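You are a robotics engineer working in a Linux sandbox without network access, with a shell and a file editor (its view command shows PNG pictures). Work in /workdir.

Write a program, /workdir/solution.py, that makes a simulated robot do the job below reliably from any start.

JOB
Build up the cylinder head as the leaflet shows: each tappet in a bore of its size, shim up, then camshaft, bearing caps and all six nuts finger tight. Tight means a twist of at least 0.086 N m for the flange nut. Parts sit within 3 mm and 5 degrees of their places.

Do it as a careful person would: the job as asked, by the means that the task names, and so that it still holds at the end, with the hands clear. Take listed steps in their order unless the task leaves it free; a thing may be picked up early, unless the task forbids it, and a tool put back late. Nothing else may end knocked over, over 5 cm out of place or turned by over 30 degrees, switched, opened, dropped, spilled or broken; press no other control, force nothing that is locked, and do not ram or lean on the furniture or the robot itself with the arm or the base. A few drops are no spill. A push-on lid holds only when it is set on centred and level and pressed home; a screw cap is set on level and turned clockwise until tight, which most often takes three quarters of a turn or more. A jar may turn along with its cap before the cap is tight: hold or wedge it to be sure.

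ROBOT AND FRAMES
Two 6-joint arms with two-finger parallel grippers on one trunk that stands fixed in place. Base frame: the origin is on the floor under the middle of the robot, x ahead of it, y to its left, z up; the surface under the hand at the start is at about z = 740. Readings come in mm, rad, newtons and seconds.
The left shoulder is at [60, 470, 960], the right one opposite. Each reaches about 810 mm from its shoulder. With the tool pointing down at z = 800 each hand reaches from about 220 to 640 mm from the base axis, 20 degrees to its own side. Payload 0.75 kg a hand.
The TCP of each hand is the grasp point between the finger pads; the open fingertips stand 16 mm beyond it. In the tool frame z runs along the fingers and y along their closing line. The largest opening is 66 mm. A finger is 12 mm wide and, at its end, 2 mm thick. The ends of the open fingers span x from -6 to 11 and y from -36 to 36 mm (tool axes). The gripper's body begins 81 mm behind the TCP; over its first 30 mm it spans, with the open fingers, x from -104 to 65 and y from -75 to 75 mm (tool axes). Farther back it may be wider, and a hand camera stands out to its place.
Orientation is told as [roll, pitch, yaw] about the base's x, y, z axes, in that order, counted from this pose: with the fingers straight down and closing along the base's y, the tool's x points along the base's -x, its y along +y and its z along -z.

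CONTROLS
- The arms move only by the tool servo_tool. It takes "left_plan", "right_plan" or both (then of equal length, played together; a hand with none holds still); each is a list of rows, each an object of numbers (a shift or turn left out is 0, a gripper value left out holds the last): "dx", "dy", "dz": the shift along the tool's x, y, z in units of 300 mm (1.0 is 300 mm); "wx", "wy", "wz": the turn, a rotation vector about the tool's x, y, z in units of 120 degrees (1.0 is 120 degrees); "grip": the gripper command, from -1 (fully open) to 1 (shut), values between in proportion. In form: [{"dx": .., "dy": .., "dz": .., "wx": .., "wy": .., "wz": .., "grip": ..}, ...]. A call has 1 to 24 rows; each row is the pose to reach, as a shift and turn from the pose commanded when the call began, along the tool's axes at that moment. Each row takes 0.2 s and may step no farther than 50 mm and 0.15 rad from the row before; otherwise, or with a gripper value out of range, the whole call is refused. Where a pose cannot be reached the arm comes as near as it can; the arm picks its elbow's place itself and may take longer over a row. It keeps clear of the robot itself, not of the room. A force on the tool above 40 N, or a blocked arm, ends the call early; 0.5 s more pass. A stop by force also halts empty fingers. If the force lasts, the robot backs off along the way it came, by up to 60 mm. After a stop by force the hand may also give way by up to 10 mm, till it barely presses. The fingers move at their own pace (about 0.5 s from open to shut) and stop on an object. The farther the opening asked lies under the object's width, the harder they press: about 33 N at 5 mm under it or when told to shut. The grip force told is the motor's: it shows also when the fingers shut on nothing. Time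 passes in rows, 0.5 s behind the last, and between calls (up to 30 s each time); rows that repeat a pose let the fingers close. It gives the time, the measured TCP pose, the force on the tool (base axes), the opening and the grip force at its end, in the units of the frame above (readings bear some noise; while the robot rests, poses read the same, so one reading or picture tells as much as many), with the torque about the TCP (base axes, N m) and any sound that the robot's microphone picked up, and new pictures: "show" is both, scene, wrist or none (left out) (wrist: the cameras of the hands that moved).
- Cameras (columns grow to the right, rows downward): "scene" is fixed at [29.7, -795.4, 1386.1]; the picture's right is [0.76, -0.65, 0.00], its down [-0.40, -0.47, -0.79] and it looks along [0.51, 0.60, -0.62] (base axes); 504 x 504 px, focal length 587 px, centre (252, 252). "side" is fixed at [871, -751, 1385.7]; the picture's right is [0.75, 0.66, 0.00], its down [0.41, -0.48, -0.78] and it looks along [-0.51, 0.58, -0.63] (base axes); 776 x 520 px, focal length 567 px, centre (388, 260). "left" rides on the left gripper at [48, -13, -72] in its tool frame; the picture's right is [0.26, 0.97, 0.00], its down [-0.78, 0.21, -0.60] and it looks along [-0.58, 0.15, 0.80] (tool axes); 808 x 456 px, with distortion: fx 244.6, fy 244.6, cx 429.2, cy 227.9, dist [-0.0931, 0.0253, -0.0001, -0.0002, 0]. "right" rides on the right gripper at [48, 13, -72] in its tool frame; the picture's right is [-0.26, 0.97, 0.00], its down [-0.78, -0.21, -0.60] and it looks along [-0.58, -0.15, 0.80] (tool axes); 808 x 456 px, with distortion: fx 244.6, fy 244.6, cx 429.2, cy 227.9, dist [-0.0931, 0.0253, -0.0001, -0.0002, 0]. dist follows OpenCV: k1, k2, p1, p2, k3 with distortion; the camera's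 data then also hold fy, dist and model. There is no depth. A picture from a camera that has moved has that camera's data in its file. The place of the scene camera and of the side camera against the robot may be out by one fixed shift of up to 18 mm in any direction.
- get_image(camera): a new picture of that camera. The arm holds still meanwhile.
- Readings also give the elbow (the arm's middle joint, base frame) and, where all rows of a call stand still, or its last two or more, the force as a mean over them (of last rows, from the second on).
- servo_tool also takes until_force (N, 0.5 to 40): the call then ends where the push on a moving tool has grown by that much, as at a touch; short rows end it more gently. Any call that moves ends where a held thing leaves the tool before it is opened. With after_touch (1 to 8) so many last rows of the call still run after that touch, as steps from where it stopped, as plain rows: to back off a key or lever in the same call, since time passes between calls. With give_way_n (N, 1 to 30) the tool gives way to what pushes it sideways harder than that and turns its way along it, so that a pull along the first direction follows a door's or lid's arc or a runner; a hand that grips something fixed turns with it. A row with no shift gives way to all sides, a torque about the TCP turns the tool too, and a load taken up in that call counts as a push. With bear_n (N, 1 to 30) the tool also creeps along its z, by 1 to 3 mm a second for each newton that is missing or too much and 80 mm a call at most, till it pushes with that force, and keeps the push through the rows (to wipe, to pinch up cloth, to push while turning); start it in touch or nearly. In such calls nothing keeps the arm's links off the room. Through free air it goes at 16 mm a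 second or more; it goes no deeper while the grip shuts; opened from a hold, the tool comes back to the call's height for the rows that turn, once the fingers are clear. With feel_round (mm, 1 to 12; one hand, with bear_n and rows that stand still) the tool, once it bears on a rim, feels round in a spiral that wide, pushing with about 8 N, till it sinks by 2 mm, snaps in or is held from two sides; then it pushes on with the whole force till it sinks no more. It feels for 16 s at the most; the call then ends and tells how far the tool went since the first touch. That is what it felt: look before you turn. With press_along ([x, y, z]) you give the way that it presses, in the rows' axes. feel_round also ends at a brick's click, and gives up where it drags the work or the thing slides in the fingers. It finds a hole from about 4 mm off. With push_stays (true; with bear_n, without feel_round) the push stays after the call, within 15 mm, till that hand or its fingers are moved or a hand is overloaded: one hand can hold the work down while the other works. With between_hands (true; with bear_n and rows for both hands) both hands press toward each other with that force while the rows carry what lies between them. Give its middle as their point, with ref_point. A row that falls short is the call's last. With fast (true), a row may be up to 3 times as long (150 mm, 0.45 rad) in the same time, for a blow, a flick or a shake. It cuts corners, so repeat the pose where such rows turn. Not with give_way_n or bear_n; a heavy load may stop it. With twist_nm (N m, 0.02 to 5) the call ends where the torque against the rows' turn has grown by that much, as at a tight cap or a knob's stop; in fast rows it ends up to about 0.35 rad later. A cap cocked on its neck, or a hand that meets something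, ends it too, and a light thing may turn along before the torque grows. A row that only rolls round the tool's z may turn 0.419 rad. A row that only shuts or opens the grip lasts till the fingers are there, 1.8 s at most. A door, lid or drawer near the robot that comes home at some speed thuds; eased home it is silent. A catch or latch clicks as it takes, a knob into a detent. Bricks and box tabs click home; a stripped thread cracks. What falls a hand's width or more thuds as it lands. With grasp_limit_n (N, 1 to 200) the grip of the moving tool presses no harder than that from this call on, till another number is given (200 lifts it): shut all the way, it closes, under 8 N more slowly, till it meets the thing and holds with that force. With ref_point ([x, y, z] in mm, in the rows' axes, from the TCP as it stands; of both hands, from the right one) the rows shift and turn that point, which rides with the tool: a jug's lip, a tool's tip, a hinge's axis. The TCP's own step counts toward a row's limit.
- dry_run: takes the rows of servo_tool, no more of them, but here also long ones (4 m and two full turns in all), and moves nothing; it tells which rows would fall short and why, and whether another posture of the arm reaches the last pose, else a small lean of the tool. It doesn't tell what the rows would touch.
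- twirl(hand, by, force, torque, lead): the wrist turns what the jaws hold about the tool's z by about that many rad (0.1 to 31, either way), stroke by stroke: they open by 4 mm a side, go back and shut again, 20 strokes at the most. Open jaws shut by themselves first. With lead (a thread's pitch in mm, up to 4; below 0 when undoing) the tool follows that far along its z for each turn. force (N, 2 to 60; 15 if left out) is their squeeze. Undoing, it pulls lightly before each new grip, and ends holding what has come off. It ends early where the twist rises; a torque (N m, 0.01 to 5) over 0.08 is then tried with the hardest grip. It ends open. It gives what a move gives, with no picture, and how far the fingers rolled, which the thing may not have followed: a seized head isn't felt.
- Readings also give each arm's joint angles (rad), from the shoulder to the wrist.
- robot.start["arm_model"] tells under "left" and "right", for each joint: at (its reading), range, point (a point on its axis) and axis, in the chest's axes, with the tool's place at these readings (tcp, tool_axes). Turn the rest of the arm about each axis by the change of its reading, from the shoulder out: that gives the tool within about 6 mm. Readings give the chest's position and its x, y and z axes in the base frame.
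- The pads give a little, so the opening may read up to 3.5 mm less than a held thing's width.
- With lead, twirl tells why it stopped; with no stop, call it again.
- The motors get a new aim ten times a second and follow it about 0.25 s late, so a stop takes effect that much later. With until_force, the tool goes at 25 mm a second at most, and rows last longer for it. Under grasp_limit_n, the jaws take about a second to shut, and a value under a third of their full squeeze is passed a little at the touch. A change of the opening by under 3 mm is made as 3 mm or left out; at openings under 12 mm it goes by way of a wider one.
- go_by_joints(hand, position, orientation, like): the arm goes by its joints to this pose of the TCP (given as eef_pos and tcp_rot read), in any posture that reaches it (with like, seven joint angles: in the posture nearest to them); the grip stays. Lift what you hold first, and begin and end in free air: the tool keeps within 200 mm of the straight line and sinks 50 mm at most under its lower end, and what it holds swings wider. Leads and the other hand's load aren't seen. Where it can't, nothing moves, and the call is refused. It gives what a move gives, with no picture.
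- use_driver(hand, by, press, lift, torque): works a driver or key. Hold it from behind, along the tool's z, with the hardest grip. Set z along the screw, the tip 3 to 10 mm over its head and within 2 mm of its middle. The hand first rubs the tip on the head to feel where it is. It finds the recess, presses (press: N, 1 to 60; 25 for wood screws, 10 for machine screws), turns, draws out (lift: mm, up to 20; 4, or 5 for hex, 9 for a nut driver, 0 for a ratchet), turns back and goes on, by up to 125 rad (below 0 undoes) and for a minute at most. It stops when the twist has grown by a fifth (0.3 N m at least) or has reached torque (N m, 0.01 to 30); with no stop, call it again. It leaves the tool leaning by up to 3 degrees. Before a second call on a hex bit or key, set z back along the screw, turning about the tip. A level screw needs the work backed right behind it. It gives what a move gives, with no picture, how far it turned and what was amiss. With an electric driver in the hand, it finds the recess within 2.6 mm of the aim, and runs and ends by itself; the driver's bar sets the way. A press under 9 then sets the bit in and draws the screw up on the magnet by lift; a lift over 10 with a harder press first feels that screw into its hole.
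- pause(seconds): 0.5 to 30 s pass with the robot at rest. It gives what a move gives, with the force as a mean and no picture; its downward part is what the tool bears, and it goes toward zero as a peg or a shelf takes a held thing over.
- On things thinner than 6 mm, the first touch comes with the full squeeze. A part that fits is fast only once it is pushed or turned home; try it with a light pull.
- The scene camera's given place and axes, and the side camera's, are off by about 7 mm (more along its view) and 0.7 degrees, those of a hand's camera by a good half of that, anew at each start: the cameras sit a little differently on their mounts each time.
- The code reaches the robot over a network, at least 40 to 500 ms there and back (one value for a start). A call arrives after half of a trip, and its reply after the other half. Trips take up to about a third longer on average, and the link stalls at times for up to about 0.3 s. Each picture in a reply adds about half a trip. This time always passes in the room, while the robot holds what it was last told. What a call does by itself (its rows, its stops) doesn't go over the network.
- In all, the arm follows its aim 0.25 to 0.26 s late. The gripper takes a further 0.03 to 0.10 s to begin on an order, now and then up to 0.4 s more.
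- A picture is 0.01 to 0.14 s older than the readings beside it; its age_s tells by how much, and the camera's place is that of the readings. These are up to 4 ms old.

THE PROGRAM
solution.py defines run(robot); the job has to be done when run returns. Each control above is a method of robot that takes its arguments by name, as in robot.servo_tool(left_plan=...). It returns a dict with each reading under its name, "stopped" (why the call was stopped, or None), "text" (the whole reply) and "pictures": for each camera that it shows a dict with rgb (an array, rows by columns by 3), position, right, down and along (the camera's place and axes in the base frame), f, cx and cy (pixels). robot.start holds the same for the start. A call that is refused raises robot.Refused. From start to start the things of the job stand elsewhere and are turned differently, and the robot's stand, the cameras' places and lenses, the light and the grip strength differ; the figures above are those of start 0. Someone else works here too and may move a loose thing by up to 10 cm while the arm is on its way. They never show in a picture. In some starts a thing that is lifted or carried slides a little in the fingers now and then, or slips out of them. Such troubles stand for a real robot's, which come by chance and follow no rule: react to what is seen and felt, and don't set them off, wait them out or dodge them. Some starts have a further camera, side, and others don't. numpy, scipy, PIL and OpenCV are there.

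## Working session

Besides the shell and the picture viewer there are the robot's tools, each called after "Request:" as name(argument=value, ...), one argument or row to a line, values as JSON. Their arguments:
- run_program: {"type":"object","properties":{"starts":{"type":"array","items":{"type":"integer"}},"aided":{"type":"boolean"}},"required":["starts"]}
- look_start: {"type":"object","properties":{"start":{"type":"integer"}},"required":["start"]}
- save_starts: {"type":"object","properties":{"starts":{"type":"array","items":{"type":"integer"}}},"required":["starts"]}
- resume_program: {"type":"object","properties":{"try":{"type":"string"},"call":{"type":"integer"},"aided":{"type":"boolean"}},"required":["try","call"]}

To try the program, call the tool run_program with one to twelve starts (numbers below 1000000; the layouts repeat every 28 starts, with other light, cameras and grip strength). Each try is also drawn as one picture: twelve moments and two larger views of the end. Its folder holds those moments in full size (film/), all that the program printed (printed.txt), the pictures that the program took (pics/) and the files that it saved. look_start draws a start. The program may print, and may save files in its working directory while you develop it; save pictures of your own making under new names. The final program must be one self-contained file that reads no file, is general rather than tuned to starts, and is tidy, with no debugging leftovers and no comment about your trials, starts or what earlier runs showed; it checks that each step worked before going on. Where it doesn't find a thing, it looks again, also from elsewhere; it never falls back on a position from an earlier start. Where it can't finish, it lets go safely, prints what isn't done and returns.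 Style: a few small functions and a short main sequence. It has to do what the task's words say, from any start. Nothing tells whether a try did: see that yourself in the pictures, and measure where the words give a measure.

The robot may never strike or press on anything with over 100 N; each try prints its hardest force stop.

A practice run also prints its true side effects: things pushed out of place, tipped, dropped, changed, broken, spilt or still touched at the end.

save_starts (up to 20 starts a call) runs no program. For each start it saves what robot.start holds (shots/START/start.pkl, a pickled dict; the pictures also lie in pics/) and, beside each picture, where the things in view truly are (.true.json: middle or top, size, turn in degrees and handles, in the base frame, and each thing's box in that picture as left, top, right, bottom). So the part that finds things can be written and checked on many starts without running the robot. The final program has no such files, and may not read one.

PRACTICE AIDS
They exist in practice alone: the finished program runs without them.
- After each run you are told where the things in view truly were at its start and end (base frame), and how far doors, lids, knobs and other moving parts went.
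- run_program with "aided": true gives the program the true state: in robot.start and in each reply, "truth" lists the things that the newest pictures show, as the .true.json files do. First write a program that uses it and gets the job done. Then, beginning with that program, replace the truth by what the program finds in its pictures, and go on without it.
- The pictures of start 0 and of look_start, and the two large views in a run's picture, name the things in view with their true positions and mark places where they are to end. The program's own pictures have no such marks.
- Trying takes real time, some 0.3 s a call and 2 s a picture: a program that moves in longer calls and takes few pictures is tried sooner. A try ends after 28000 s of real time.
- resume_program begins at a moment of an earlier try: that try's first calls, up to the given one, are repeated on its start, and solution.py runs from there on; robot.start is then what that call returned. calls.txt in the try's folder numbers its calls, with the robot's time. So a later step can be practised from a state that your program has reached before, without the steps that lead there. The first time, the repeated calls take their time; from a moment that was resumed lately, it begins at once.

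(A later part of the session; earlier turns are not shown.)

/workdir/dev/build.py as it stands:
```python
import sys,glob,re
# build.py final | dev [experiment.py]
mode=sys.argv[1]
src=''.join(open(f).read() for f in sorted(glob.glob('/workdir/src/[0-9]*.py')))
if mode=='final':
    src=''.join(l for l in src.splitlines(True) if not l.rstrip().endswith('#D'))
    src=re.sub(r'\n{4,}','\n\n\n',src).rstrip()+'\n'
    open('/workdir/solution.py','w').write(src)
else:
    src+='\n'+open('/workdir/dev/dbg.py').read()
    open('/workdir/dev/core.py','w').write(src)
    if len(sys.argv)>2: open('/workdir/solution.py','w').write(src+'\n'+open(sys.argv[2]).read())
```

```bash
cd /workdir && ls && wc -l src/*.py && cat dev/go.sh dev/y14.py dev/y2.py
```

```text
__pycache__
dev
pics
runs
shots
solution.py
src
start0
tmp
   118 src/1_geometry.py
   295 src/2_shapes.py
   202 src/3_vision.py
   356 src/4_arm.py
   112 src/5_parts.py
   308 src/6_plan.py
   579 src/7_job.py
  1970 total
cd /workdir; cat dev/lab.py dev/$1 > tmp/exp.py; python3 dev/build.py dev tmp/exp.py; python3 -m py_compile solution.py && echo built
_STATE.update(most=5,last=330)
def run(robot):
    robot=Spy(robot);job=Job(robot);job.calibrate()
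    job.search(CAMSHAFT,4)
    job.scene.parts=[p for p in job.scene.parts if p.kind not in(LARGE,SMALL)]
    for seat in SEATS[:6]:
        p=Part(seat.kind,job.scene.head@seat.frame);p.seat=seat;job.scene.parts.append(p)
    save(job,'seat5')
    try:
        job.persist(4,job.fill,SEATS[6]);save(job,'seat6');job.return_cradle()
    except (Trouble,SystemExit) as t: trace('FAILED',t)
    trace('END')
_STATE.update(most=18,last=1900)
```

```bash
cd /workdir && cat src/4_arm.py
```

```text
# ---------------------------------------------------------------- arms

UPPER_ARM, FOREARM, HAND, PAD = np.array([59.55, 0.0, 300.0]), 300.0, 199.8, np.array([3.0, 0.0, 13.0])
EASY_REACH, FULL_REACH = 585.0, 600.0
JOINT_AXES = (Z, Y, Y, Z, Y, Z)
LOWEST = np.array([-2.9, -1.7, 0.42, -2.9, 0.25, -2.9])
HIGHEST = np.array([2.9, 1.21, 3.0, 2.9, 2.1, 2.9])
ARM_WEIGHTS, SHOULDER_LIFTS = np.array([8.5, 8.0, 3.9]), 12.2
GIVE, FRICTION = np.array([[0, 3.46, 1.75, 13, 6, 0], [2.7, 13.3, 6.7, 2.5, 3.2, 4]]) / 1000
OFFSET_SPREAD = np.array([1.5, 0.6, 0.8, 3.0, 1.5, 2.5]) * DEG

Move = namedtuple("Move", "arm steps")


def links(shoulder, angles):
    """The frames of the six joints, and last that of the tool."""
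    frames = [shift(shoulder)]
    for angle, axis, arm in zip(angles, JOINT_AXES, (0, 0, UPPER_ARM, 0, FOREARM * Z, 0)):
        frames.append(frames[-1] @ shift(arm) @ turn(angle * axis))
    return frames[1:] + [frames[-1] @ shift(HAND * Z)]


def joint_rates(shoulder, angles, point):
    """How the tool turns and how its point shifts with each joint."""
    frames = links(shoulder, angles)
    axes = np.array([frame[:3, :3] @ axis for frame, axis in zip(frames, JOINT_AXES)])
    return np.c_[axes, np.cross(axes, [point - frame[:3, 3] for frame in frames[:6]])].T


def joint_angles(shoulder, tool):
    """The joint angles for one tool pose or many; the elbow comes out straight where it is out of reach."""
    wrist = tool[..., :3, 3] - HAND * tool[..., :3, 2] - shoulder
    upper, crank = length(UPPER_ARM), np.arctan2(UPPER_ARM[0], UPPER_ARM[2])
    bend = np.arccos(np.clip((length(wrist) ** 2 - upper ** 2 - FOREARM ** 2) / (2 * upper * FOREARM), -1, 1))
    waist = np.arctan2(wrist[..., 1], wrist[..., 0])
    lift = (np.arctan2(length(wrist[..., :2]), wrist[..., 2])
            - np.arctan2(FOREARM * np.sin(bend), upper + FOREARM * np.cos(bend)) - crank)
    forearm = Rotation.from_euler("ZY", np.stack([waist, lift + bend + crank], -1))
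    rest = forearm.inv().as_matrix() @ tool[..., :3, :3]
    return np.stack([waist, lift, bend + crank, np.arctan2(rest[..., 1, 2], rest[..., 0, 2]), lean(rest),
                     np.arctan2(rest[..., 2, 1], -rest[..., 2, 0])], -1)


def camera_pose(picture):
    axes = np.transpose([picture["right"], picture["down"], picture["along"]])
    return pose(Rotation.from_matrix(axes).as_matrix(), picture["position"])


def play(*moves):
    """Plays a move of one arm, or of both side by side: a row for each commanded pose and its opening."""
    for first in range(0, len(moves[0].steps), 24):
        plans = {arm: steps[first:first + 24] for arm, steps in moves}
        reply = moves[0].arm.order("servo_tool", **{arm.side + "_plan": arm.rows(plans[arm]) for arm in plans})
        for arm, steps in plans.items():
            arm.read(reply, steps[-1][0])
            trace("send", arm.side, len(steps), "at", arm.tool[:3, 3].round(1), "e", ((joint_angles(arm.shoulder, arm.command) - arm.motors) * 1000).round(), "q", (arm.motors * 1000).round(), "w", arm.opening, "F", reply[arm.side + "_wrist_force"], reply["stopped"] or "", level=2) #D
        if reply["stopped"]:
            raise Trouble(reply["stopped"])


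def steer(*motions):
    """Plays the moves that one arm or both come up with, until neither has another."""
    for moves in itertools.zip_longest(*motions):
        play(*filter(None, moves))


def slide(tools, pace=6.0):
    """Moves one hand or both straight to these poses, so many mm a row; where one has to swerve, both do."""
    count = 1 + int(np.max([apart(arm.tool, tool) * [200, 1] for arm, tool in tools.items()]) / pace)
    lines = np.array([between(arm.tool, tool, count) for arm, tool in tools.items()])
    for arm, line in zip(tools, lines):
        path = arm.spared(arm.motors_for(np.array([arm.drawn_in(tool) for tool in line])))
        lines[..., 3] += [arm.tool_at(motors)[:, 3] for motors in path] - line[..., 3]
    play(*(arm.move(arm.motors_for(line)) for arm, line in zip(tools, lines)))


class Arm:
    """One arm. Its poses are true ones: the readings, corrected by the joints' learnt offsets.

    Its drift is the small motion from where the head is known to be to where its camera last had it.
    """

    def __init__(self, robot, side):
        self.robot, self.side = robot, side
        self.way = 1 if side == "left" else -1
        self.shoulder = np.array([60.0, 470.0 * self.way, 960.0])
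        self.offsets, self.weight, self.drift = np.zeros(6), 0.0, np.eye(4)
        self.load = self.hold = self.grasp = None
        self.handiest = np.array([400, 400 * self.way, BENCH + 2])
        self.parking = shift([330, 430 * self.way, 1030]) @ pointing(0, 20 * DEG)
        self.read(robot.start, None)
        self.command, self.astray = self.reading, False
        self.mount = inverse(self.reading) @ camera_pose(robot.start["pictures"][side])

    def read(self, reply, command):
        """Notes the readings after this command; a stop leaves the arm astray, commanded to about where it is."""
        rotation = Rotation.from_euler("xyz", reply[self.side + "_tcp_rot"]).as_matrix()
        self.reading = pose(rotation, reply[self.side + "_eef_pos"]) @ DOWN
        self.motors, self.command = joint_angles(self.shoulder, self.reading), command
        self.opening, self.force = reply[self.side + "_grip_width"], length(reply[self.side + "_wrist_force"])
        self.reply = reply #D
        if reply.get("stopped"):
            self.command, self.astray = self.reading, True
        if self.load:
            self.load.frame = self.tool @ inverse(self.grasp)

    def order(self, control, **arguments):
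        try:
            return getattr(self.robot, control)(**arguments)
        except self.robot.Refused as refusal:
            raise Trouble(refusal) from None

    @property
    def tool(self):
        return self.tool_at(self.motors)

    def tool_at(self, motors):
        return links(self.shoulder, motors + self.offsets)[-1]

    @property
    def foot(self):
        """The point, in the tool's frame, by which the load is steered: on its long axis, under the pads."""
        return carried(inverse(self.grasp), carried(self.hold.tool, PAD) * X)

    def aim(self, frame, height):
        """The pose in which the hand holds its load that far over this pose."""
        return raised(self.drift @ frame @ self.grasp, height)

    def motors_for(self, tool):
        return joint_angles(self.shoulder, tool) - self.offsets

    def room(self, tool):
        """How far the joints stay from their limits in this pose; below zero it is out of reach."""
        motors = self.motors_for(tool)
        return np.minimum(motors - LOWEST, HIGHEST - motors).min(-1)

    def drawn_in(self, tool, reach=FULL_REACH):
        """The pose, brought as much nearer to the shoulder as the wrist needs to be within that reach."""
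        wrist = tool[:3, 3] - HAND * tool[:3, 2] - self.shoulder
        excess = length(wrist[:2]) - np.sqrt(reach ** 2 - wrist[2] ** 2)
        return shift(-max(excess, 0) * unit(wrist * [1, 1, 0])) @ tool

    def torques(self, motors, burden):
        """The N m that the weights at elbow, wrist and hand, and this burden in it, put on the joints."""
        frames, torques = links(self.shoulder, motors), np.zeros(6)
        for index, weight in zip((2, 4, 6), ARM_WEIGHTS + [0, 0, burden]):
            torques[:index] -= weight * joint_rates(self.shoulder, motors, frames[index][:3, 3])[5, :index] / 1000
        return torques

    def leads(self, motors):
        """By how much the joints' commands have to lead them: to bear arm and load, and to overcome friction."""
        sag = -GIVE * self.torques(motors, self.weight)
        return sag, FRICTION + 0.303 * np.abs(sag)

    def spared(self, path):
        """The path as the arm can go it: where the shoulder is too weak to rise, the elbow lifts the hand outward."""
        result = [self.motors]
        for motors in path:
            if motors[1] < result[-1][1] and self.torques(motors, self.weight)[1] > SHOULDER_LIFTS:
                *_, wrist, tool = links(self.shoulder, motors)
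                forearm = (wrist - links(self.shoulder, [motors[0], *result[-1][1:]])[2])[:3, 3]
                outward = np.sqrt(FOREARM ** 2 - forearm[2] ** 2) - length(forearm[:2])
                motors = joint_angles(self.shoulder, shift(outward * unit(forearm * [1, 1, 0])) @ tool)
            result.append(motors)
        return np.array(result[1:])

    def paced(self, commands, openings=None):
        """The move through these commanded poses, with more steps where one is too long for a row."""
        steps = []
        for last, command, opening in zip([self.command, *commands], commands, openings or itertools.repeat(None)):
            count = 1 + int(max(apart(last, command) / [0.145, 48]))
            steps += [(frame, opening) for frame in between(last, command, count)]
        return Move(self, steps)

    def rows(self, steps):
        rows = []
        for frame, opening in steps:
            step = to_six(inverse(self.command) @ frame) / np.repeat([120 * DEG, 300], 3)
            rows.append(dict(zip(("wx", "wy", "wz", "dx", "dy", "dz"), step.tolist())))
            if opening is not None:
                rows[-1]["grip"] = float(np.clip(1 - opening / 33, -1, 1))
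        return rows

    def move(self, path, openings=None):
        """The move through these motor angles; each command leads its joint by what gravity and friction take."""
        if np.any(path < LOWEST - 0.4) or np.any(path > HIGHEST + 0.4):
            raise Trouble("the way is out of reach")
        path = np.clip(self.spared(path), LOWEST - 0.08, HIGHEST + [0.08, 0, 0.08, 0.08, 0.08, 0.08])
        commands, way = [], 0
        for motors, step in zip(path, np.diff([self.motors, *path], axis=0)):
            way = np.clip(step / 0.001, -1, 1) if step.any() else way
            sag, friction = self.leads(motors)
            commands.append(links(self.shoulder, motors + sag + way * friction)[-1])
        return self.paced(commands, openings)

    def follow(self, path, openings=None):
        play(self.move(path, openings))

    def arc(self, start, end):
        """The motor angles on the way from one pose to another when all joints turn evenly."""
        start, end = self.motors_for(start), self.motors_for(end)
        count = 1 + int(max(np.abs(end - start) / [0.07, 0.02 if self.weight else 0.07, 0.1, 0.12, 0.12, 0.13]))
        return np.linspace(start, end, count + 1)[1:]

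    def swing(self, tool):
        self.follow(self.arc(self.tool, tool))

    def slide(self, tool, pace=6.0):
        slide({self: tool}, pace)

    def jump(self, tool):
        """Goes to a pose by the robot's own means, after which the commanded pose is known."""
        motors, = self.spared([self.motors_for(tool)])
        target = links(self.shoulder, motors + self.leads(motors)[0])[-1]
        angles = Rotation.from_matrix((target @ DOWN)[:3, :3]).as_euler("xyz")
        like = np.insert(motors * np.where([1, 0, 0, 1, 0, 1], -self.way, 1), 2, 0)
        reply = self.order("go_by_joints", hand=self.side, position=target[:3, 3].tolist(),
                           orientation=angles.tolist(), like=like.tolist())
        self.astray = False
        self.read(reply, target)

    def grip(self, opening, rows=1):
        play(self.paced([self.command] * rows, [opening] * rows))

    def let_go(self, opening):
        """Stops pressing and bearing, then opens the fingers."""
        self.load, self.weight = None, 0.0
        self.follow(np.array([self.motors] * 4), [None, None, opening, opening])

    @property
    def strain(self):
        """By how much the joints trail their commands beyond what gravity and friction explain."""
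        sag, friction = self.leads(self.motors)
        lag = joint_angles(self.shoulder, self.command) - self.motors - sag
        return lag - np.clip(lag, -friction, friction)

    def miss(self, tool, point):
        """How the tool has to turn, and how a point of it has to shift, to get to this pose."""
        return np.r_[to_six(tool @ inverse(self.tool))[:3], carried(tool, point) - carried(self.tool, point)]

    def nudge(self, miss, point):
        """The move that makes up a small miss; the turn counts for little, so the sticky shoulder need not rise."""
        weights = np.repeat([40, 1], 3)
        rates = weights[:, None] * joint_rates(self.shoulder, self.motors + self.offsets, carried(self.tool, point))
        for _ in range(2):
            step = np.linalg.solve(rates.T @ rates + 35 ** 2 * np.eye(6), rates.T @ (weights * miss))
            rates[:, 1] *= step[1] > 0
        sag, friction = self.leads(self.motors)
        friction += np.maximum(self.strain * np.sign(step), 0) / [2, 1, 2, 2, 2, 2]
        motors = self.motors + step + sag + np.clip(step / 0.0005, -1, 1) * friction
        return self.paced([links(self.shoulder, motors)[-1]] * 2)

    def centring(self, tool, point, within):
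        """The moves that bring a point of the tool to where it lies in this pose, or over it."""
        for _ in range(5):
            miss = self.miss(tool, point)
            trace("centre", -miss[3:], level=1) #D
            if length(miss[3:5]) < within and miss[5] < 1.5:
                break
            yield self.nudge(np.r_[np.clip(miss[:5], -9, 9), np.clip(miss[5], -2, 5)], point)

    def lowering(self, tool, point, guided=0.0):
        """The moves that lower the tool to this pose or till it rests; they hardly steer once a guide takes over."""
        for _ in range(15 + int(guided)):
            miss = self.miss(tool, point)
            trace("lower", -miss[3:], "strain", self.strain[1] * 1000, level=1) #D
            height, inside = -miss[5], guided + miss[5] > min(3.5, 0.45 * guided)
            if height < 0.8 or self.strain[1] > 0.013 + 0.0015 * self.weight or self.force > 25:
                break
            step = min(height, 2 if guided and not inside else 5)
            yield self.nudge(np.r_[np.clip(miss[:5], -2, 2) * (not inside or length(miss[3:5]) > 3), -step], point)

    def stroke(self, nut, hold, start, end):
        """The motor angles while the hand turns clockwise about a nut, from one angle to another."""
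        angles = np.linspace(start, end, 2 + int(abs(end - start) / 0.135))[1:]
        return self.motors_for(np.array([nut @ turn(-angle * Z) @ hold for angle in angles]))

    def ratchet(self, nut, hold, feeling):
        """Opens, goes back, shuts and turns a nut by a sixth; when feeling, tells whether it stayed put."""
        back = [*self.stroke(nut, hold, SIXTH, SIXTH)] * 2 + [*self.stroke(nut, hold, SIXTH, 0)]
        ahead = back[-1:] * 2 + ([] if feeling else [*self.stroke(nut, hold, 0, SIXTH)])
        self.follow(np.array(back + ahead), [None, 24] + [None] * (len(back) - 1) + [0] + [None] * len(ahead))
        narrowest = self.opening
        for start in np.arange(3 * feeling) * SIXTH / 3:
            self.follow(self.stroke(nut, hold, start, start + SIXTH / 3))
            narrowest = min(narrowest, self.opening)
            trace("fine", self.opening, self.reply[self.side + "_moment"], level=1) #D
            if self.opening > narrowest + 0.7:
                return True
        return False

    def bearing(self, point):
        return np.arctan2(*(point - self.shoulder)[1::-1])

    def vantage(self, target, distance, tilt=25 * DEG, swerve=0.0, spin=0.0):
        """A pose that shows the target from that far, or from as near as the arm reaches."""
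        for lower in np.arange(0, 1, 0.05):
            tool = pointing(self.bearing(target) + swerve, tilt - lower) @ turn(spin * Z)
            tool = shift(target - carried(tool, self.mount[:3, 3] + distance * unit(Z - 0.3 * X))) @ tool
            tool = self.drawn_in(tool, EASY_REACH)
            if self.room(tool) > 0.05:
                return tool
        raise Trouble("no place to look from")

    def view(self):
        picture = self.robot.get_image(camera=self.side)["pictures"][self.side]
        return View(picture, self.tool @ self.mount, [(finger_shape(self.opening), self.tool)])

    def find_mount(self):
        """Learns how the camera sits on the hand from the outlines of the fingers."""
        sights = []
        for opening in (30, 66):
            self.grip(opening, 2)
            view = self.view()
            view.camera, view.blinds = self.mount, []
            sights.append((view, finger_shape(self.opening)))
        match = best(fit(sights, shift(offset), [0.01, 0.01, 0.01, 4, 4, 4], (16, 8, 4, 2, 2))
                     for offset in 4 * np.r_[np.eye(3), -np.eye(3)])
        trace("mount", self.side, to_six(match.frame), match[:2]) #D
        self.mount = inverse(match.frame) @ self.mount


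class Gauge:
    """Finds the head's place and the offsets of both arms' joints from all sights of the head."""

    def __init__(self, arms, head):
        self.arms, self.head, self.sights = arms, head, []

    def add(self, arm, seen):
        self.sights.append((arm, arm.motors, inverse(arm.tool) @ seen))
        for _ in range(3 if len(self.sights) < 12 else 1):
            self.refine()

    def refine(self):
        stiffness = 1 / np.r_[OFFSET_SPREAD, OFFSET_SPREAD, 1, 300, 300, 3] ** 2
        matrix = np.diag(stiffness)
        pull = -stiffness * np.r_[self.arms[0].offsets, self.arms[1].offsets, 0, 0, 0, self.head[2, 3] - DECK]
        for arm, motors, seen in self.sights:
            tool = arm.tool_at(motors)
            point, error = tool[:3, 3], self.head @ inverse(tool @ seen)
            miss = np.r_[to_six(error)[:3], carried(error, point) - point]
            rates, first = np.zeros((6, 16)), 6 * self.arms.index(arm)
            rates[:, first:first + 6] = joint_rates(arm.shoulder, motors + arm.offsets, point)
            rates[:, 12] = -np.r_[Z, np.cross(Z, point - self.head[:3, 3])]
            rates[3:, 13:] = -np.eye(3)
            weights = 1 / (np.repeat([0.15 * DEG, 0.5], 3) * max(1, length(seen[:3, 3]) / 150)) ** 2
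            if len(self.sights) > 8:
                weights /= 1 + miss ** 2 @ weights / 30
            matrix += rates.T * weights @ rates
            pull += rates.T * weights @ miss
        step = np.linalg.solve(matrix, pull)
        for arm, change in zip(self.arms, (step[:6], step[6:12])):
            arm.offsets = arm.offsets + change
        self.head = upright(self.head[:3, 3] + step[13:], heading(self.head) + step[12])
```

```bash
cd /workdir && cat src/7_job.py
```

```text
# ---------------------------------------------------------------- the job

BENCH_MIDDLE = np.array([500.0, -40.0, DECK])
OVER_STUDS, THREAD_PITCH, THREAD_RUN = DECK + 102, 1.25, 8.0


def find_head(view, centre, span, yaws):
    frames = [upright(centre, yaw) for yaw in yaws]
    match = sweep(view, HEAD, frames, span, 6, [0.1, 0.1, 0.1, 40, 40, 40], 4)[0]
    trace("find_head", match[:2], match.frame[:3, 3]) #D
    return match.frame if match.share > 0.5 and match.count > 120 else None


def find_camshaft(view, frames):
    """Sweeps for the camshaft; as its lobes repeat, one way of lining them up has to match clearly best."""
    shifts = [shift(along * X) for along in (-52, -40, -12, 0, 12, 40, 52)]
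    turns = [turn(roll * DEG * X) for roll in range(0, 360, 20)]
    repeats = [shift(92 * step * X) @ turn(120 * step * DEG * X) @ spin for step in (-1, 0, 1) for spin in spins(2)]
    first = sweep(view, CAMSHAFT.shape, frames, 270, 6, STANDING, 12)[0]
    for moves in (shifts, turns, repeats, turns, repeats):
        if first.count < 55:
            return []
        matches = [fit([(view, CAMSHAFT.shape)], first.frame @ move, [0.3, 0.1, 0.1, 8, 8, 8]) for move in moves]
        *_, second, first = sorted(matches, key=lambda match: match.evidence)
    return [first] if first.evidence > second.evidence + 6 else []


def calibrate_arm(arm, arms, gauge):
    """Finds the head, and learns from several sights of it how the arm's readings err."""
    for along in (0, 120, -120):
        arm.swing(arm.vantage(BENCH_MIDDLE + along * Y, 330))
        seen = find_head(arm.view(), BENCH_MIDDLE + along * Y, 200, np.arange(66, 115, 6) * DEG)
        if seen is not None:
            break
    else:
        raise Trouble("the cylinder head was not found")
    gauge = gauge or Gauge(arms, upright([*seen[:2, 3], DECK], heading(seen)))
    gauge.add(arm, seen)
    for along, distance, *angles in ((0, 230, 45, 0, 0), (60, 200, 35, 35, 0), (-60, 200, 35, -35, 0),
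                                     (60, 210, 5, 0, 50), (-60, 210, 5, 0, -50)):
        arm.swing(arm.vantage(carried(gauge.head, [along, 0, 30]), distance, *np.radians(angles)))
        seen = find_head(arm.view(), gauge.head[:3, 3], 24, [heading(gauge.head)])
        if seen is not None:
            trace("before", deviation(gauge.head, seen)) #D
            gauge.add(arm, seen)
    trace("offsets", np.degrees(arm.offsets), gauge.head[:3, 3], np.degrees(heading(gauge.head))) #D
    arm.swing(arm.parking)
    return gauge


def hoist(tools):
    """Carries the camshaft by its ends, level over the studs, till the hands are in these poses."""
    for ends in ({arm: arm.tool for arm in tools}, tools):
        slide({arm: raised(end, OVER_STUDS - end[2, 3]) for arm, end in ends.items()})
    slide(tools)


class Job:
    def __init__(self, robot):
        self.arms = Arm(robot, "left"), Arm(robot, "right")
        self.scene, self.last_seen = Scene(self.arms, upright(BENCH_MIDDLE, 90 * DEG)), {}
        self.lost, self.empty_spots, self.swerves = set(), [], itertools.cycle((0, 0.6, -0.6))

    @property
    def holders(self):
        return [arm for arm in self.arms if arm.load]

    def calibrate(self):
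        gauge = None
        for arm in self.arms:
            arm.jump(arm.parking)
            arm.find_mount()
        for arm in self.arms:
            gauge = calibrate_arm(arm, self.arms, gauge)
        self.scene.head = gauge.head
        beside = [330, 60, -60], [330, 20, -60], [20, 165, -60], [-330, 0, -60], [-330, 60, -60]
        self.last_seen = {kind.name: carried(gauge.head, offset) for kind, offset in zip(KINDS, beside)}

    # ------------------------------------------------------------ moving

    def park(self, arm):
        if length(arm.tool[:3, 3] - arm.parking[:3, 3]) > 60 and not arm.load:
            self.cross(arm, arm.parking)

    def travel(self, arm, tool):
        self.park(self.arms[arm is self.arms[0]])
        arm.drift = np.eye(4)
        self.cross(arm, tool)

    def cross(self, arm, tool):
        """Rises as far as the things on the way need, swings across and comes down to the pose."""
        reach = EASY_REACH if arm.weight else FULL_REACH
        for height in range(780, 1060, 20):
            start, end = (arm.drawn_in(raised(end, max(height - end[2, 3], 0)), reach) for end in (arm.tool, tool))
            if self.scene.leeway(arm, [arm.motors_for(start), *arm.arc(start, end)]) > 18:
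                break
        trace("cross", arm.side, height, tool[:3, 3], level=1) #D
        if height > arm.tool[2, 3]:
            arm.slide(start, 12)
        arm.swing(end)
        if height > tool[2, 3]:
            arm.slide(tool, 10)

    def recover(self):
        """Gets the arms going again after a stop, and notes a part that has left the fingers."""
        for arm in self.holders:
            if arm.opening < arm.hold.width - 6:
                if self.holders == [arm]:
                    self.forget(arm.load)
                arm.load, arm.weight = None, 0.0
        if any(arm.astray for arm in self.arms):
            slide({arm: raised(arm.tool, 40 + arm.weight) for arm in self.arms if arm.astray}, 8)
            for arm in self.arms:
                with contextlib.suppress(Trouble):
                    arm.jump(arm.drawn_in(arm.tool, FULL_REACH if self.holders[1:] else EASY_REACH))

    # ------------------------------------------------------------ looking

    def look(self, arm):
        view = arm.view()
        view.blinds += self.scene.things()
        return view

    def forget(self, part):
        trace("LOST", part.kind.name, part.frame[:3, 3], versus(part)) #D
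        self.scene.parts.remove(part)
        self.lost.add(part.kind.name)
        if not part.doubtful:
            self.last_seen[part.kind.name] = part.middle

    def sightings(self, view, kind, centre, span):
        """The matches for parts of a sort round this point, the best first; a part that was lost may lie in any way."""
        lost, levels, matches = kind.name in self.lost, [BENCH + 2], []
        if lost and HEAD.distance(carried(inverse(self.scene.head), [*centre, DECK])) < span:
            levels += [DECK, DECK + kind.aim + next(seat.frame[2, 3] for seat in SEATS if seat.kind is kind)]
        for lying, level in itertools.product(kind.rests if lost or kind is CAMSHAFT else kind.rests[:1], levels):
            poses = [upright([*centre, level], yaw) @ lying.frame for yaw in lying.yaws]
            for frames in np.array_split(poses, len(poses) if span < 50 else 1):
                if kind is CAMSHAFT:
                    matches += find_camshaft(view, frames)
                    continue
                tries = max(12 * len(frames) // len(poses), 2)
                found = sweep(view, kind.shape, frames, span, lying.step, FALLEN if lost else STANDING, tries)
                matches += [match for match in found if abs(match.frame[2, 3] - frames[0, 2, 3]) < 18]
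        return sorted(matches, key=lambda match: -match.grade)

    def candidates(self, view, kind, centre, span):
        """The matches that may show a part not known yet, each with that part."""
        eye = view.camera[:3, 3]
        for match in self.sightings(view, kind, centre, span):
            part = Part(kind, match.frame, kind.name in self.lost)
            self.scene.settle(part, eye)
            ray = unit(part.middle - eye)
            known = any(length(np.cross(other.middle - eye, ray)) < 12 for other in self.scene.parts)
            hanging = kind is not CAMSHAFT and self.scene.top_under(part.middle) < DECK - 20 < part.middle[2]
            faint = match.grade < kind.faint and (kind is CAP or part.doubtful)
            pale = kind is NUT and part.doubtful and not view.is_warm(kind.shape, part.frame)
            if not (known or hanging or faint or pale):
                yield match, part

    def survey(self, view, centre):
        """Adds the parts that stand round this point and are not known yet."""
        for kind in filter(self.scene.missing, KINDS):
            doubtful = kind.name in self.lost and kind is not CAMSHAFT
            share, count = (0.53, 140) if kind is CAMSHAFT else (0.55, 35) if doubtful else (0.7, 44)
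            for match, part in self.candidates(view, kind, centre, 150):
                failures = sum(length(part.middle - spot) < 15 for spot in self.empty_spots)
                if match.share > share + 0.07 * failures and match.count > count and self.scene.missing(kind):
                    trace("found", kind.name, match[:2], match.grade, part.middle, np.degrees(lean(part.frame)), versus(part)) #D
                    self.scene.add(part)
                    if doubtful:
                        self.identify(part)
                        break
                    if kind.name in self.lost:
                        self.find_cradle()

    def close_up(self, part):
        """Brings a hand's camera as near to a part as there is room for, each time from another side."""
        arm, swerve = self.arms[int(part.middle[1] < 0)], next(self.swerves)
        for distance in range(120, 300, 15):
            tool = arm.vantage(part.middle, distance, 15 * DEG, swerve)
            if self.scene.clearance(tool[None], gripper_points(0, 66), None, 20)[0] > 15:
                break
        self.travel(arm, tool)
        arm.grip(66)
        return arm

    def identify(self, part):
        """Finds from close by how a part lies that fell or was turned over, and whether it is there at all."""
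        arm = self.close_up(part)
        self.forget(part)
        view = self.look(arm)
        for match, found in self.candidates(view, part.kind, part.middle[:2], 36):
            if match.share > 0.58 and match.count > 40:
                trace("IDENTIFIED", match[:2], match.grade, found.middle, np.degrees(lean(found.frame)), versus(found)) #D
                keep("identify", view, arm, self, part=part, match=match) #D
                self.empty_spots = [spot for spot in self.empty_spots if length(spot - found.middle) > 15]
                return self.scene.add(found)
        trace("NOT IDENTIFIED") #D
        keep("identify", view, arm, self, part=part) #D
        self.empty_spots.append(part.middle)

    def find_cradle(self):
        """Looks where the cradle stands now, as the camshaft may have knocked it aside."""
        beside, self.scene.cradle = self.scene.head @ shift([-10, 170, PLATE - DECK]), None
        arm, frames = self.arms[int(beside[1, 3] < 0)], [beside @ turn(yaw * DEG * Z) for yaw in range(-60, 61, 4)]
        for swerve in (0, 0.6, -0.6):
            self.travel(arm, arm.vantage(beside[:3, 3], 330, 10 * DEG, swerve))
            arm.grip(66)
            view = self.look(arm)
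            match = sweep(view, CRADLE.shape, frames, 150, 6, STANDING, 8)[0]
            trace("CRADLE", match[:2], deviation(beside if self.scene.cradle_home is None else self.scene.cradle_home, match.frame)) #D
            keep("cradle", view, arm, self, match=match) #D
            if match.share > 0.85 and match.count > 35:
                self.scene.cradle = upright([*match.frame[:2, 3], PLATE], heading(match.frame))
                return

    def find_bare_spot(self, arm):
        """Looks for free bench where this arm moves with most ease."""
        self.travel(arm, arm.vantage(arm.handiest - 40 * X, 290, 0))
        spots = arm.handiest + np.mgrid[-80:101:20, -160:161:20, :1].reshape(3, -1).T
        self.scene.bare_spots[arm.side] = nearest(filter(self.look(arm).is_bare, spots), arm.handiest)[:1]
        trace("BARE", self.scene.bare_spots[arm.side]) #D

    def search(self, kind, views):
        """Looks over the bench, from where the parts of this sort are likeliest, until all are known."""
        offsets = [(0, 0)] * 2 + sorted(itertools.product(range(-330, 331, 110), range(-900, 901, 180)), key=length)
        centres = [centre for centre in self.last_seen[kind.name][:2] + offsets
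                   if 200 < centre[0] < self.scene.head[0, 3] + 230 and abs(centre[1]) < 620]
        for centre in (2 * centres)[:views]:
            if not self.scene.missing(kind):
                return
            arm, swerve = self.arms[int(centre[1] < 0)], next(self.swerves) * (kind is not CAMSHAFT)
            self.travel(arm, arm.vantage(np.r_[centre, BENCH + 15], 255, 10 * DEG, swerve))
            if arm.opening < 60:
                arm.grip(66)
            view = self.look(arm)
            keep("survey", view, arm, self, centre=centre) #D
            self.survey(view, centre)

    def locate(self, arm, part, first=False, needed=True):
        """Finds a loose part again, close to where it was last seen; the first look also tells how it is tipped."""
        view, before = self.look(arm), part.frame
        view.at_hand = True
        doubts = (part.spread(STANDING), part.rollings) if first else (STANDING,)
        match = refind(view, part.kind.shape, [part.frame], *doubts)
        trace("locate", match[:2], deviation(part.frame, match.frame)) #D
        keep("locate", view, arm, self, part=part, match=match) #D
        if match.share > (0.3 if part.kind is CAMSHAFT else 0.45) and match.count > 15:
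            part.frame = match.frame
        elif needed:
            self.forget(part)
            self.empty_spots.append(part.middle)
            raise Trouble(f"the {part.kind.name} is not where it was")
        if apart(before, part.frame)[0] > (25 if part.fallen else 10) * DEG:
            raise Surprise(f"the {part.kind.name} has turned")

    def find_drift(self, arm, view):
        head = self.scene.head
        pivot = shift(carried(inverse(head), view.camera[:3, 3] + 100 * view.camera[:3, 2]))
        match = fit([(view, HEAD)], arm.drift @ head, [0.01, 0.01, 0.01, 2, 2, 2], pivot=pivot)
        trace("head", match[:2], deviation(self.scene.head, match.frame)) #D
        if match.count > 40 and match.share > 0.4:
            arm.drift = match.frame @ inverse(head)

    def find_load(self, arm, by_head):
        """Finds how the part lies in the fingers, and where the head is; gives the part's place as by the head."""
        part, view = arm.load, self.look(arm)
        if by_head:
            self.find_drift(arm, view)
        part.frame, view.at_hand = arm.tool @ inverse(arm.grasp), True
        match = find_in_hand(view, part.kind.shape, part.frame, part.spread(IN_HAND), arm.grasp @ shift(PAD))
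        trace("in hand", match[:2], deviation(arm.hold.tool @ shift(PAD), inverse(match.frame) @ arm.tool @ shift(PAD)), "w", arm.opening, "lean", np.degrees(lean(match.frame)), versus(part)) #D
        keep("hand", view, arm, self, part=part, match=match) #D
        if match.share > 0.3 and match.count > 30 and not part.rolled:
            part.frame, arm.grasp = match.frame, inverse(match.frame) @ arm.tool
        return carried(inverse(arm.drift), part.frame[:3, 3])

    def check_load(self, by_head=False):
        """Two hands have to agree how far along the camshaft is; a part that has slid in one hand needs a new plan."""
< truncated lines 282-286 >
...ft(PAD), arm.grasp @ shift(PAD)) > [7 * DEG, 4]):
                arm.hold = arm.hold._replace(tool=arm.grasp)
                raise Surprise(f"the {arm.load.kind.name} has slid in the fingers")

    def inspect(self, arm, part, home):
        """Finds a part that was let go; gives how far over its home it sits, or infinity if it is not in line."""
        view = self.look(arm)
        self.find_drift(arm, view)
        match = refind(view, part.kind.shape, [part.frame, arm.drift @ home], part.spread(SEATED), part.rollings)
        ray, aside = unit(match.frame[:3, 3] - view.camera[:3, 3]), (arm.drift @ home - match.frame)[:2, 3]
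        depth = np.clip(ray[:2] @ aside / (ray[:2] @ ray[:2] + 0.15), -4, 4) * (part.kind is NUT)
        part.frame = inverse(arm.drift) @ shift(depth * ray) @ match.frame
        error = to_six(inverse(home) @ part.frame)
        trace("inspect", match[:2], error * [57, 57, 57, 1, 1, 1], versus(part)) #D
        keep("inspect", view, arm, self, part=part, match=match) #D
        if match.share < 0.3:
            self.forget(part)
            raise Trouble(f"the {part.kind.name} is gone")
        in_line = length(error[3:5]) < 2.5 and length(error[:2]) < (14 if part.kind in (CAMSHAFT, NUT) else 5) * DEG
        return error[5] if in_line else np.inf

    # ------------------------------------------------------------ handling

    def reach_for(self, arm, part, hold):
        """Brings the open fingers round a part; gives by how much the pads miss their place on it."""
        above = backed(part.frame @ hold.tool, 45)
        arm.grip(self.scene.widest(above, hold.width, part, 28))
        self.travel(arm, above)
        with contextlib.suppress(Trouble):
            arm.jump(above)
        self.locate(arm, part, first=True)
        arm.grip(self.scene.widest(part.frame @ hold.tool, hold.width, part, 8 if part.fallen else 16))
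        arm.slide(backed(part.frame @ hold.tool, 10))
        self.locate(arm, part)
        for _ in range(2):
            steer(arm.centring(part.frame @ hold.tool, PAD, 1.0))
            steer(arm.lowering(part.frame @ hold.tool, PAD))
            steer(arm.centring(raised(part.frame @ hold.tool, -1), PAD, 1.5))
            self.locate(arm, part, needed=False)
            error = to_six(shift(-PAD) @ inverse(arm.tool) @ part.frame @ hold.tool @ shift(PAD))
            trace("grasp error", error * [57, 57, 57, 1, 1, 1], versus(part)) #D
            if length(error[3:]) < 3.5:
                return error
        raise Trouble(f"the fingers missed the {part.kind.name}")

    def take(self, arm, part, hold):
        part.frame = self.scene.choose_stop(arm, part, hold, [Stop(part.frame)]).frame
        error = self.reach_for(arm, part, hold)
        arm.grip(0, 3)
        trace("shut", arm.opening, hold.width) #D
        if not -3.5 < arm.opening - hold.width < 2.5:
            arm.let_go(hold.width + 8)
            raise Trouble(f"the fingers did not close on the {part.kind.name}")
        arm.grasp = hold.tool @ shift(PAD) @ inverse(from_six(error * [0, 1, 0, 1, 0, 1])) @ shift(-PAD)
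        arm.load, arm.hold, part.rolled, part.doubtful = part, hold, part.fallen, False

    def lift(self):
        for arm in self.holders:
            arm.weight = arm.hold.weight
        for rise in (1, 35)[not self.holders[0].weight:]:
            slide({arm: raised(arm.tool, rise) for arm in self.holders})
        self.check_load()

    def put(self, stop):
        """Sets the held part down at a stop and lets go; if it doesn't go in, it tries a little to each side."""
        arms, part, by_head = self.holders, self.holders[0].load, stop.frame[2, 3] > DECK - 25
        leeway = part.kind.leeway if stop.guided else 10 if part.rolled else 5
        tools = {arm: raised(stop.frame @ arm.grasp, stop.guided + 25) for arm in arms}
        if arms[1:]:
            hoist(tools)
        else:
            self.travel(arms[0], tools[arms[0]])
        self.check_load(by_head)
        across = unit((stop.frame @ arms[0].grasp)[:3, 1] * [1, 1, 0])
        for ahead, aside in ((0, 0), (1.8, 0.5), (-1.8, 0.5), (0, -1.3), (3.5, 0), (-3.5, 0)):
            frame = shift(ahead * np.cross(across, Z) + aside * across) @ stop.frame
            slide({arm: arm.aim(frame, stop.guided + 8) for arm in arms}, 4)
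            for within in (1.2, 0.6) if stop.guided else (1.2,):
                self.check_load(by_head)
                steer(*(arm.centring(arm.aim(frame, stop.guided + 3), arm.foot, within) for arm in arms))
            steer(*(arm.lowering(arm.aim(frame, 0 if stop.guided else -2), arm.foot, stop.guided) for arm in arms))
            places = [self.find_load(arm, by_head) for arm in arms]
            trace("lowered", *(places - stop.frame[:3, 3])) #D
            if np.mean(places, 0)[2] - frame[2, 3] < leeway:
                return self.release()
        raise Trouble(f"the {part.kind.name} would not go down")

    def drag(self, arm, frame):
        """Shifts or turns the held thing where it lies, as far as it will go toward this pose, and lets go."""
        with contextlib.suppress(Trouble):
            arm.slide(frame @ arm.grasp)
        self.release()

    def press(self, part):
        """Pushes with shut fingers on a part that has jammed in its seat."""
        arm, tool = self.scene.plan_touch(part)
        arm.grip(0)
        self.travel(arm, raised(tool, 25))
        self.find_drift(arm, self.look(arm))
        arm.slide(raised(arm.drift @ tool, 6))
        steer(arm.lowering(raised(arm.drift @ tool, -5), PAD))
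        arm.slide(raised(arm.tool, 50))
        arm.grip(self.scene.widest(arm.tool, 0, part, 48))
        return arm

    def release(self):
        for arm in self.holders:
            arm.let_go(self.scene.widest(arm.tool, arm.opening + 1, arm.load))
            arm.slide(backed(arm.tool, 35))

    def lay_back(self, part, origins):
        """The hands that still hold the camshaft bring it back to where they took it."""
        if any(arm.weight for arm in self.holders):
            hoist({arm: raised(origins[arm], 25) for arm in self.holders})
            steer(*(arm.lowering(raised(origins[arm], -15), PAD) for arm in self.holders))
            self.forget(part)
        self.release()

    def carry_with_both(self, part, seat, holds, stop):
        """Lays the camshaft in with both hands, as it is too heavy for one."""
        origins = {}
        try:
            for arm, hold in zip(self.arms, holds):
                self.take(arm, part, hold)
                origins[arm] = arm.tool
            self.lift()
            self.put(stop)
        except Trouble as trouble: #D
            trace("TROUBLE with both", trouble) #D
            self.persist(3, self.lay_back, part, origins) #D
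            raise #D
        except Trouble:
            self.persist(3, self.lay_back, part, origins)
            raise
        self.confirm(self.arms[1], part, seat, stop)

    def carry_with_one(self, part, seat):
        """Makes the next move that brings a part nearer to its seat; a hand may hold it already."""
        arm = next(iter(self.holders), None)
        if part.fallen and not (arm or part.moves):
            self.find_bare_spot(self.arms[int(part.middle[1] < 0)])
        route, bedded = self.scene.plan(part, seat, bool(arm)), self.scene.bedded(part)
        if not arm:
            arm = route.arm
            if route.cost == np.inf:
                self.forget(part)
                raise Trouble(f"no way to bring the {part.kind.name} to its place")
            self.take(arm, part, route.hold)
            if route.drags:
                self.drag(arm, raised(route.stops[0].frame, 3))
                return self.forget(part)
            if not bedded:
                self.lift()
        stop = self.scene.choose_stop(arm, part, arm.hold, route.stops + self.scene.dumps(arm))
        trace("STOP", "roll" if bedded and not arm.weight else "seat" if stop.guided else "relay", stop.frame[:3, 3], "lean", np.degrees(lean(stop.frame)), stop.short, "hand", 180 - np.degrees(lean(arm.tool)), 180 - np.degrees(lean(stop.frame @ arm.hold.tool))) #D
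        if bedded and not arm.weight:
            self.drag(arm, pose(stop.frame[:3, :3], [*part.frame[:2, 3], stop.frame[2, 3] - CAMSHAFT.aim]))
        else:
            self.put(stop)
        self.confirm(arm, part, seat, stop)

    def confirm(self, arm, part, seat, stop):
        """Checks how a part has come to lie that was let go at this stop."""
        part.frame, part.moves = pose(stop.frame[:3, :3], part.frame[:3, 3]), part.moves + 1
        if stop.tips:
            self.identify(part)
        elif stop.guided and self.sits(arm, part, seat):
            part.seat = seat
        elif stop.guided and self.scene.jammed(part, seat) and self.sits(self.press(part), part, seat):
            part.seat = seat

    def sits(self, arm, part, seat):
        """Whether a part is down in its seat, or a nut on its thread; the camshaft is rolled true while a hand can."""
        home = self.scene.home(part, seat)
        if self.inspect(arm, part, home) > (NUT.entry - 2 if part.kind is NUT else 2.5):
            return False
        if part.kind not in (CAMSHAFT, NUT):
            part.frame = home
        return not (part.kind is CAMSHAFT and apart(home, part.frame)[0] > 3.5 * DEG and part.moves < 5
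                    and self.scene.route(part, self.scene.goals(seat, False)).cost < np.inf)

    def next_part(self, seat):
        """The loose part for this seat: the one that is on its way, or else the nearest; it may have dropped in."""
        self.search(seat.kind, 80)
        if self.scene.missing(seat.kind):
            raise Missing(f"a {seat.kind.name} is nowhere to be seen")
        where = (self.scene.head @ seat.frame)[:3, 3]
        loose = [part for part in self.scene.parts if part.kind is seat.kind and not part.seat]
        part = min(loose, key=lambda part: length(part.middle - where) + 1000 * (not part.moves))
        if not (part.moves or part.fallen) and length((part.frame[:3, 3] - where)[:2]) < 8:
            part.seat = seat if self.sits(self.close_up(part), part, seat) else None
        return part

    def fill(self, seat):
        """Moves parts until one sits in this seat, and tightens it if it is a nut."""
        for _ in range(12):
            part = next((part for part in self.scene.parts if part.seat is seat), None)
            if part:
                return self.tighten(part) if part.kind is NUT else None
            part = self.holders[0].load if self.holders else self.next_part(seat)
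            shared = not self.holders and self.scene.plan_shared(part, seat)
            if shared:
                self.carry_with_both(part, seat, *shared)
            elif not part.seat:
                self.carry_with_one(part, seat)
        raise Trouble(f"the {seat.kind.name} does not sit right")

    def tighten(self, nut):
        """Runs a nut down in strokes of a sixth of a turn, until it stays and forces the fingers apart."""
        arm, hold, azimuth = self.scene.plan_strokes(nut)
        home = self.scene.home(nut, nut.seat)
        arm.grip(24)
        self.travel(arm, upright(nut.frame[:3, 3] + 28 * Z, azimuth - SIXTH / 2) @ hold.tool)
        height = np.clip(1.25 * self.inspect(arm, nut, home), 0, THREAD_RUN)
        foot, angle = upright((arm.drift @ home)[:3, 3], azimuth), (azimuth - heading(nut.frame)) % SIXTH
        trace("TIGHTEN", arm.side, tilt_of(hold), np.degrees(azimuth), np.degrees(angle), float(height)) #D
        arm.slide(foot @ upright(height * Z, -angle) @ hold.tool, 4)
        arm.grip(0)
        if height > 3:
            arm.follow(arm.stroke(raised(foot, height), hold.tool, angle, SIXTH))
        trim = 0.0
        for _ in range(60):
            tight = arm.ratchet(raised(foot, height + trim), hold.tool, height < (4 if arm.opening > 12.8 else 1.8))
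            trim = np.clip(trim + ((foot @ hold.tool)[2, 3] + height - arm.tool[2, 3]) / 3, -3, 3)
            height = max(height - THREAD_PITCH / 6, 0)
            if tight:
                break
        arm.let_go(24)
        arm.slide(raised(arm.tool, 30))
        nut.frame = upright(foot[:3, 3], heading(arm.tool))
        if not (self.inspect(arm, nut, self.scene.home(nut, nut.seat)) < 3 and tight):
            raise Trouble("the flange nut is not tight")

    # ------------------------------------------------------------ persisting

    def persist(self, tries, step, *arguments):
        """Does a step, and begins it again when it goes wrong."""
        for left in reversed(range(tries)):
            try:
                self.recover()
                return step(*arguments)
            except Trouble as trouble:
                trace("TROUBLE", trouble) #D
                self.troubled(trouble) #D
                self.scene.snags += [arm.tool for arm in self.arms if not isinstance(trouble, Surprise)]
                if isinstance(trouble, Missing) or not left:
                    raise

    def return_cradle(self):
        """Puts the cradle back if it was knocked out of place."""
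        scene, home = self.scene, Stop(self.scene.cradle_home)
        for left in reversed(range(4)):
            self.persist(3, self.find_cradle)
            if home.frame is None or scene.cradle is None or np.all(apart(home.frame, scene.cradle) < [20 * DEG, 35]):
                return
            if left:
                part, scene.cradle = Part(CRADLE, scene.cradle), None
                route = scene.route(part, [home])
                with contextlib.suppress(Trouble):
                    self.take(route.arm, part, route.hold)
                    self.drag(route.arm, raised(home.frame, 3))
        print("The cradle is still out of place.")

    def withdraw(self, arm):
        """Puts down what the hand still holds and takes it out of the way."""
        if arm.load:
            stops = [Stop(frame) for frame in self.scene.relays(arm.load)] + self.scene.dumps(arm)
            self.put(self.scene.choose_stop(arm, arm.load, arm.hold, stops))
        arm.grip(min(arm.opening + 8, 66))
        self.park(arm)


def run(robot):
    robot = Spy(robot) #D
    job, undone = Job(robot), list(SEATS)
    try:
        job.persist(3, job.calibrate)
        for kind in KINDS:
            job.persist(3, job.search, kind, 8)
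        for arm in job.arms:
            job.persist(3, job.find_bare_spot, arm)
        save(job, "found") #D
        for seat in SEATS:
            job.persist(24, job.fill, seat)
            del undone[0]
            if seat.kind is CAMSHAFT:
                job.return_cradle()
            save(job, "seat%d" % (15 - len(undone))) #D
    except Trouble as trouble:
        print(f"Stopped: {trouble}. Not done:", ", ".join(seat.kind.name for seat in undone))
    for arm in job.arms:
        with contextlib.suppress(Trouble):
            job.persist(3, job.withdraw, arm)
    trace("END", len(undone)) #D
```

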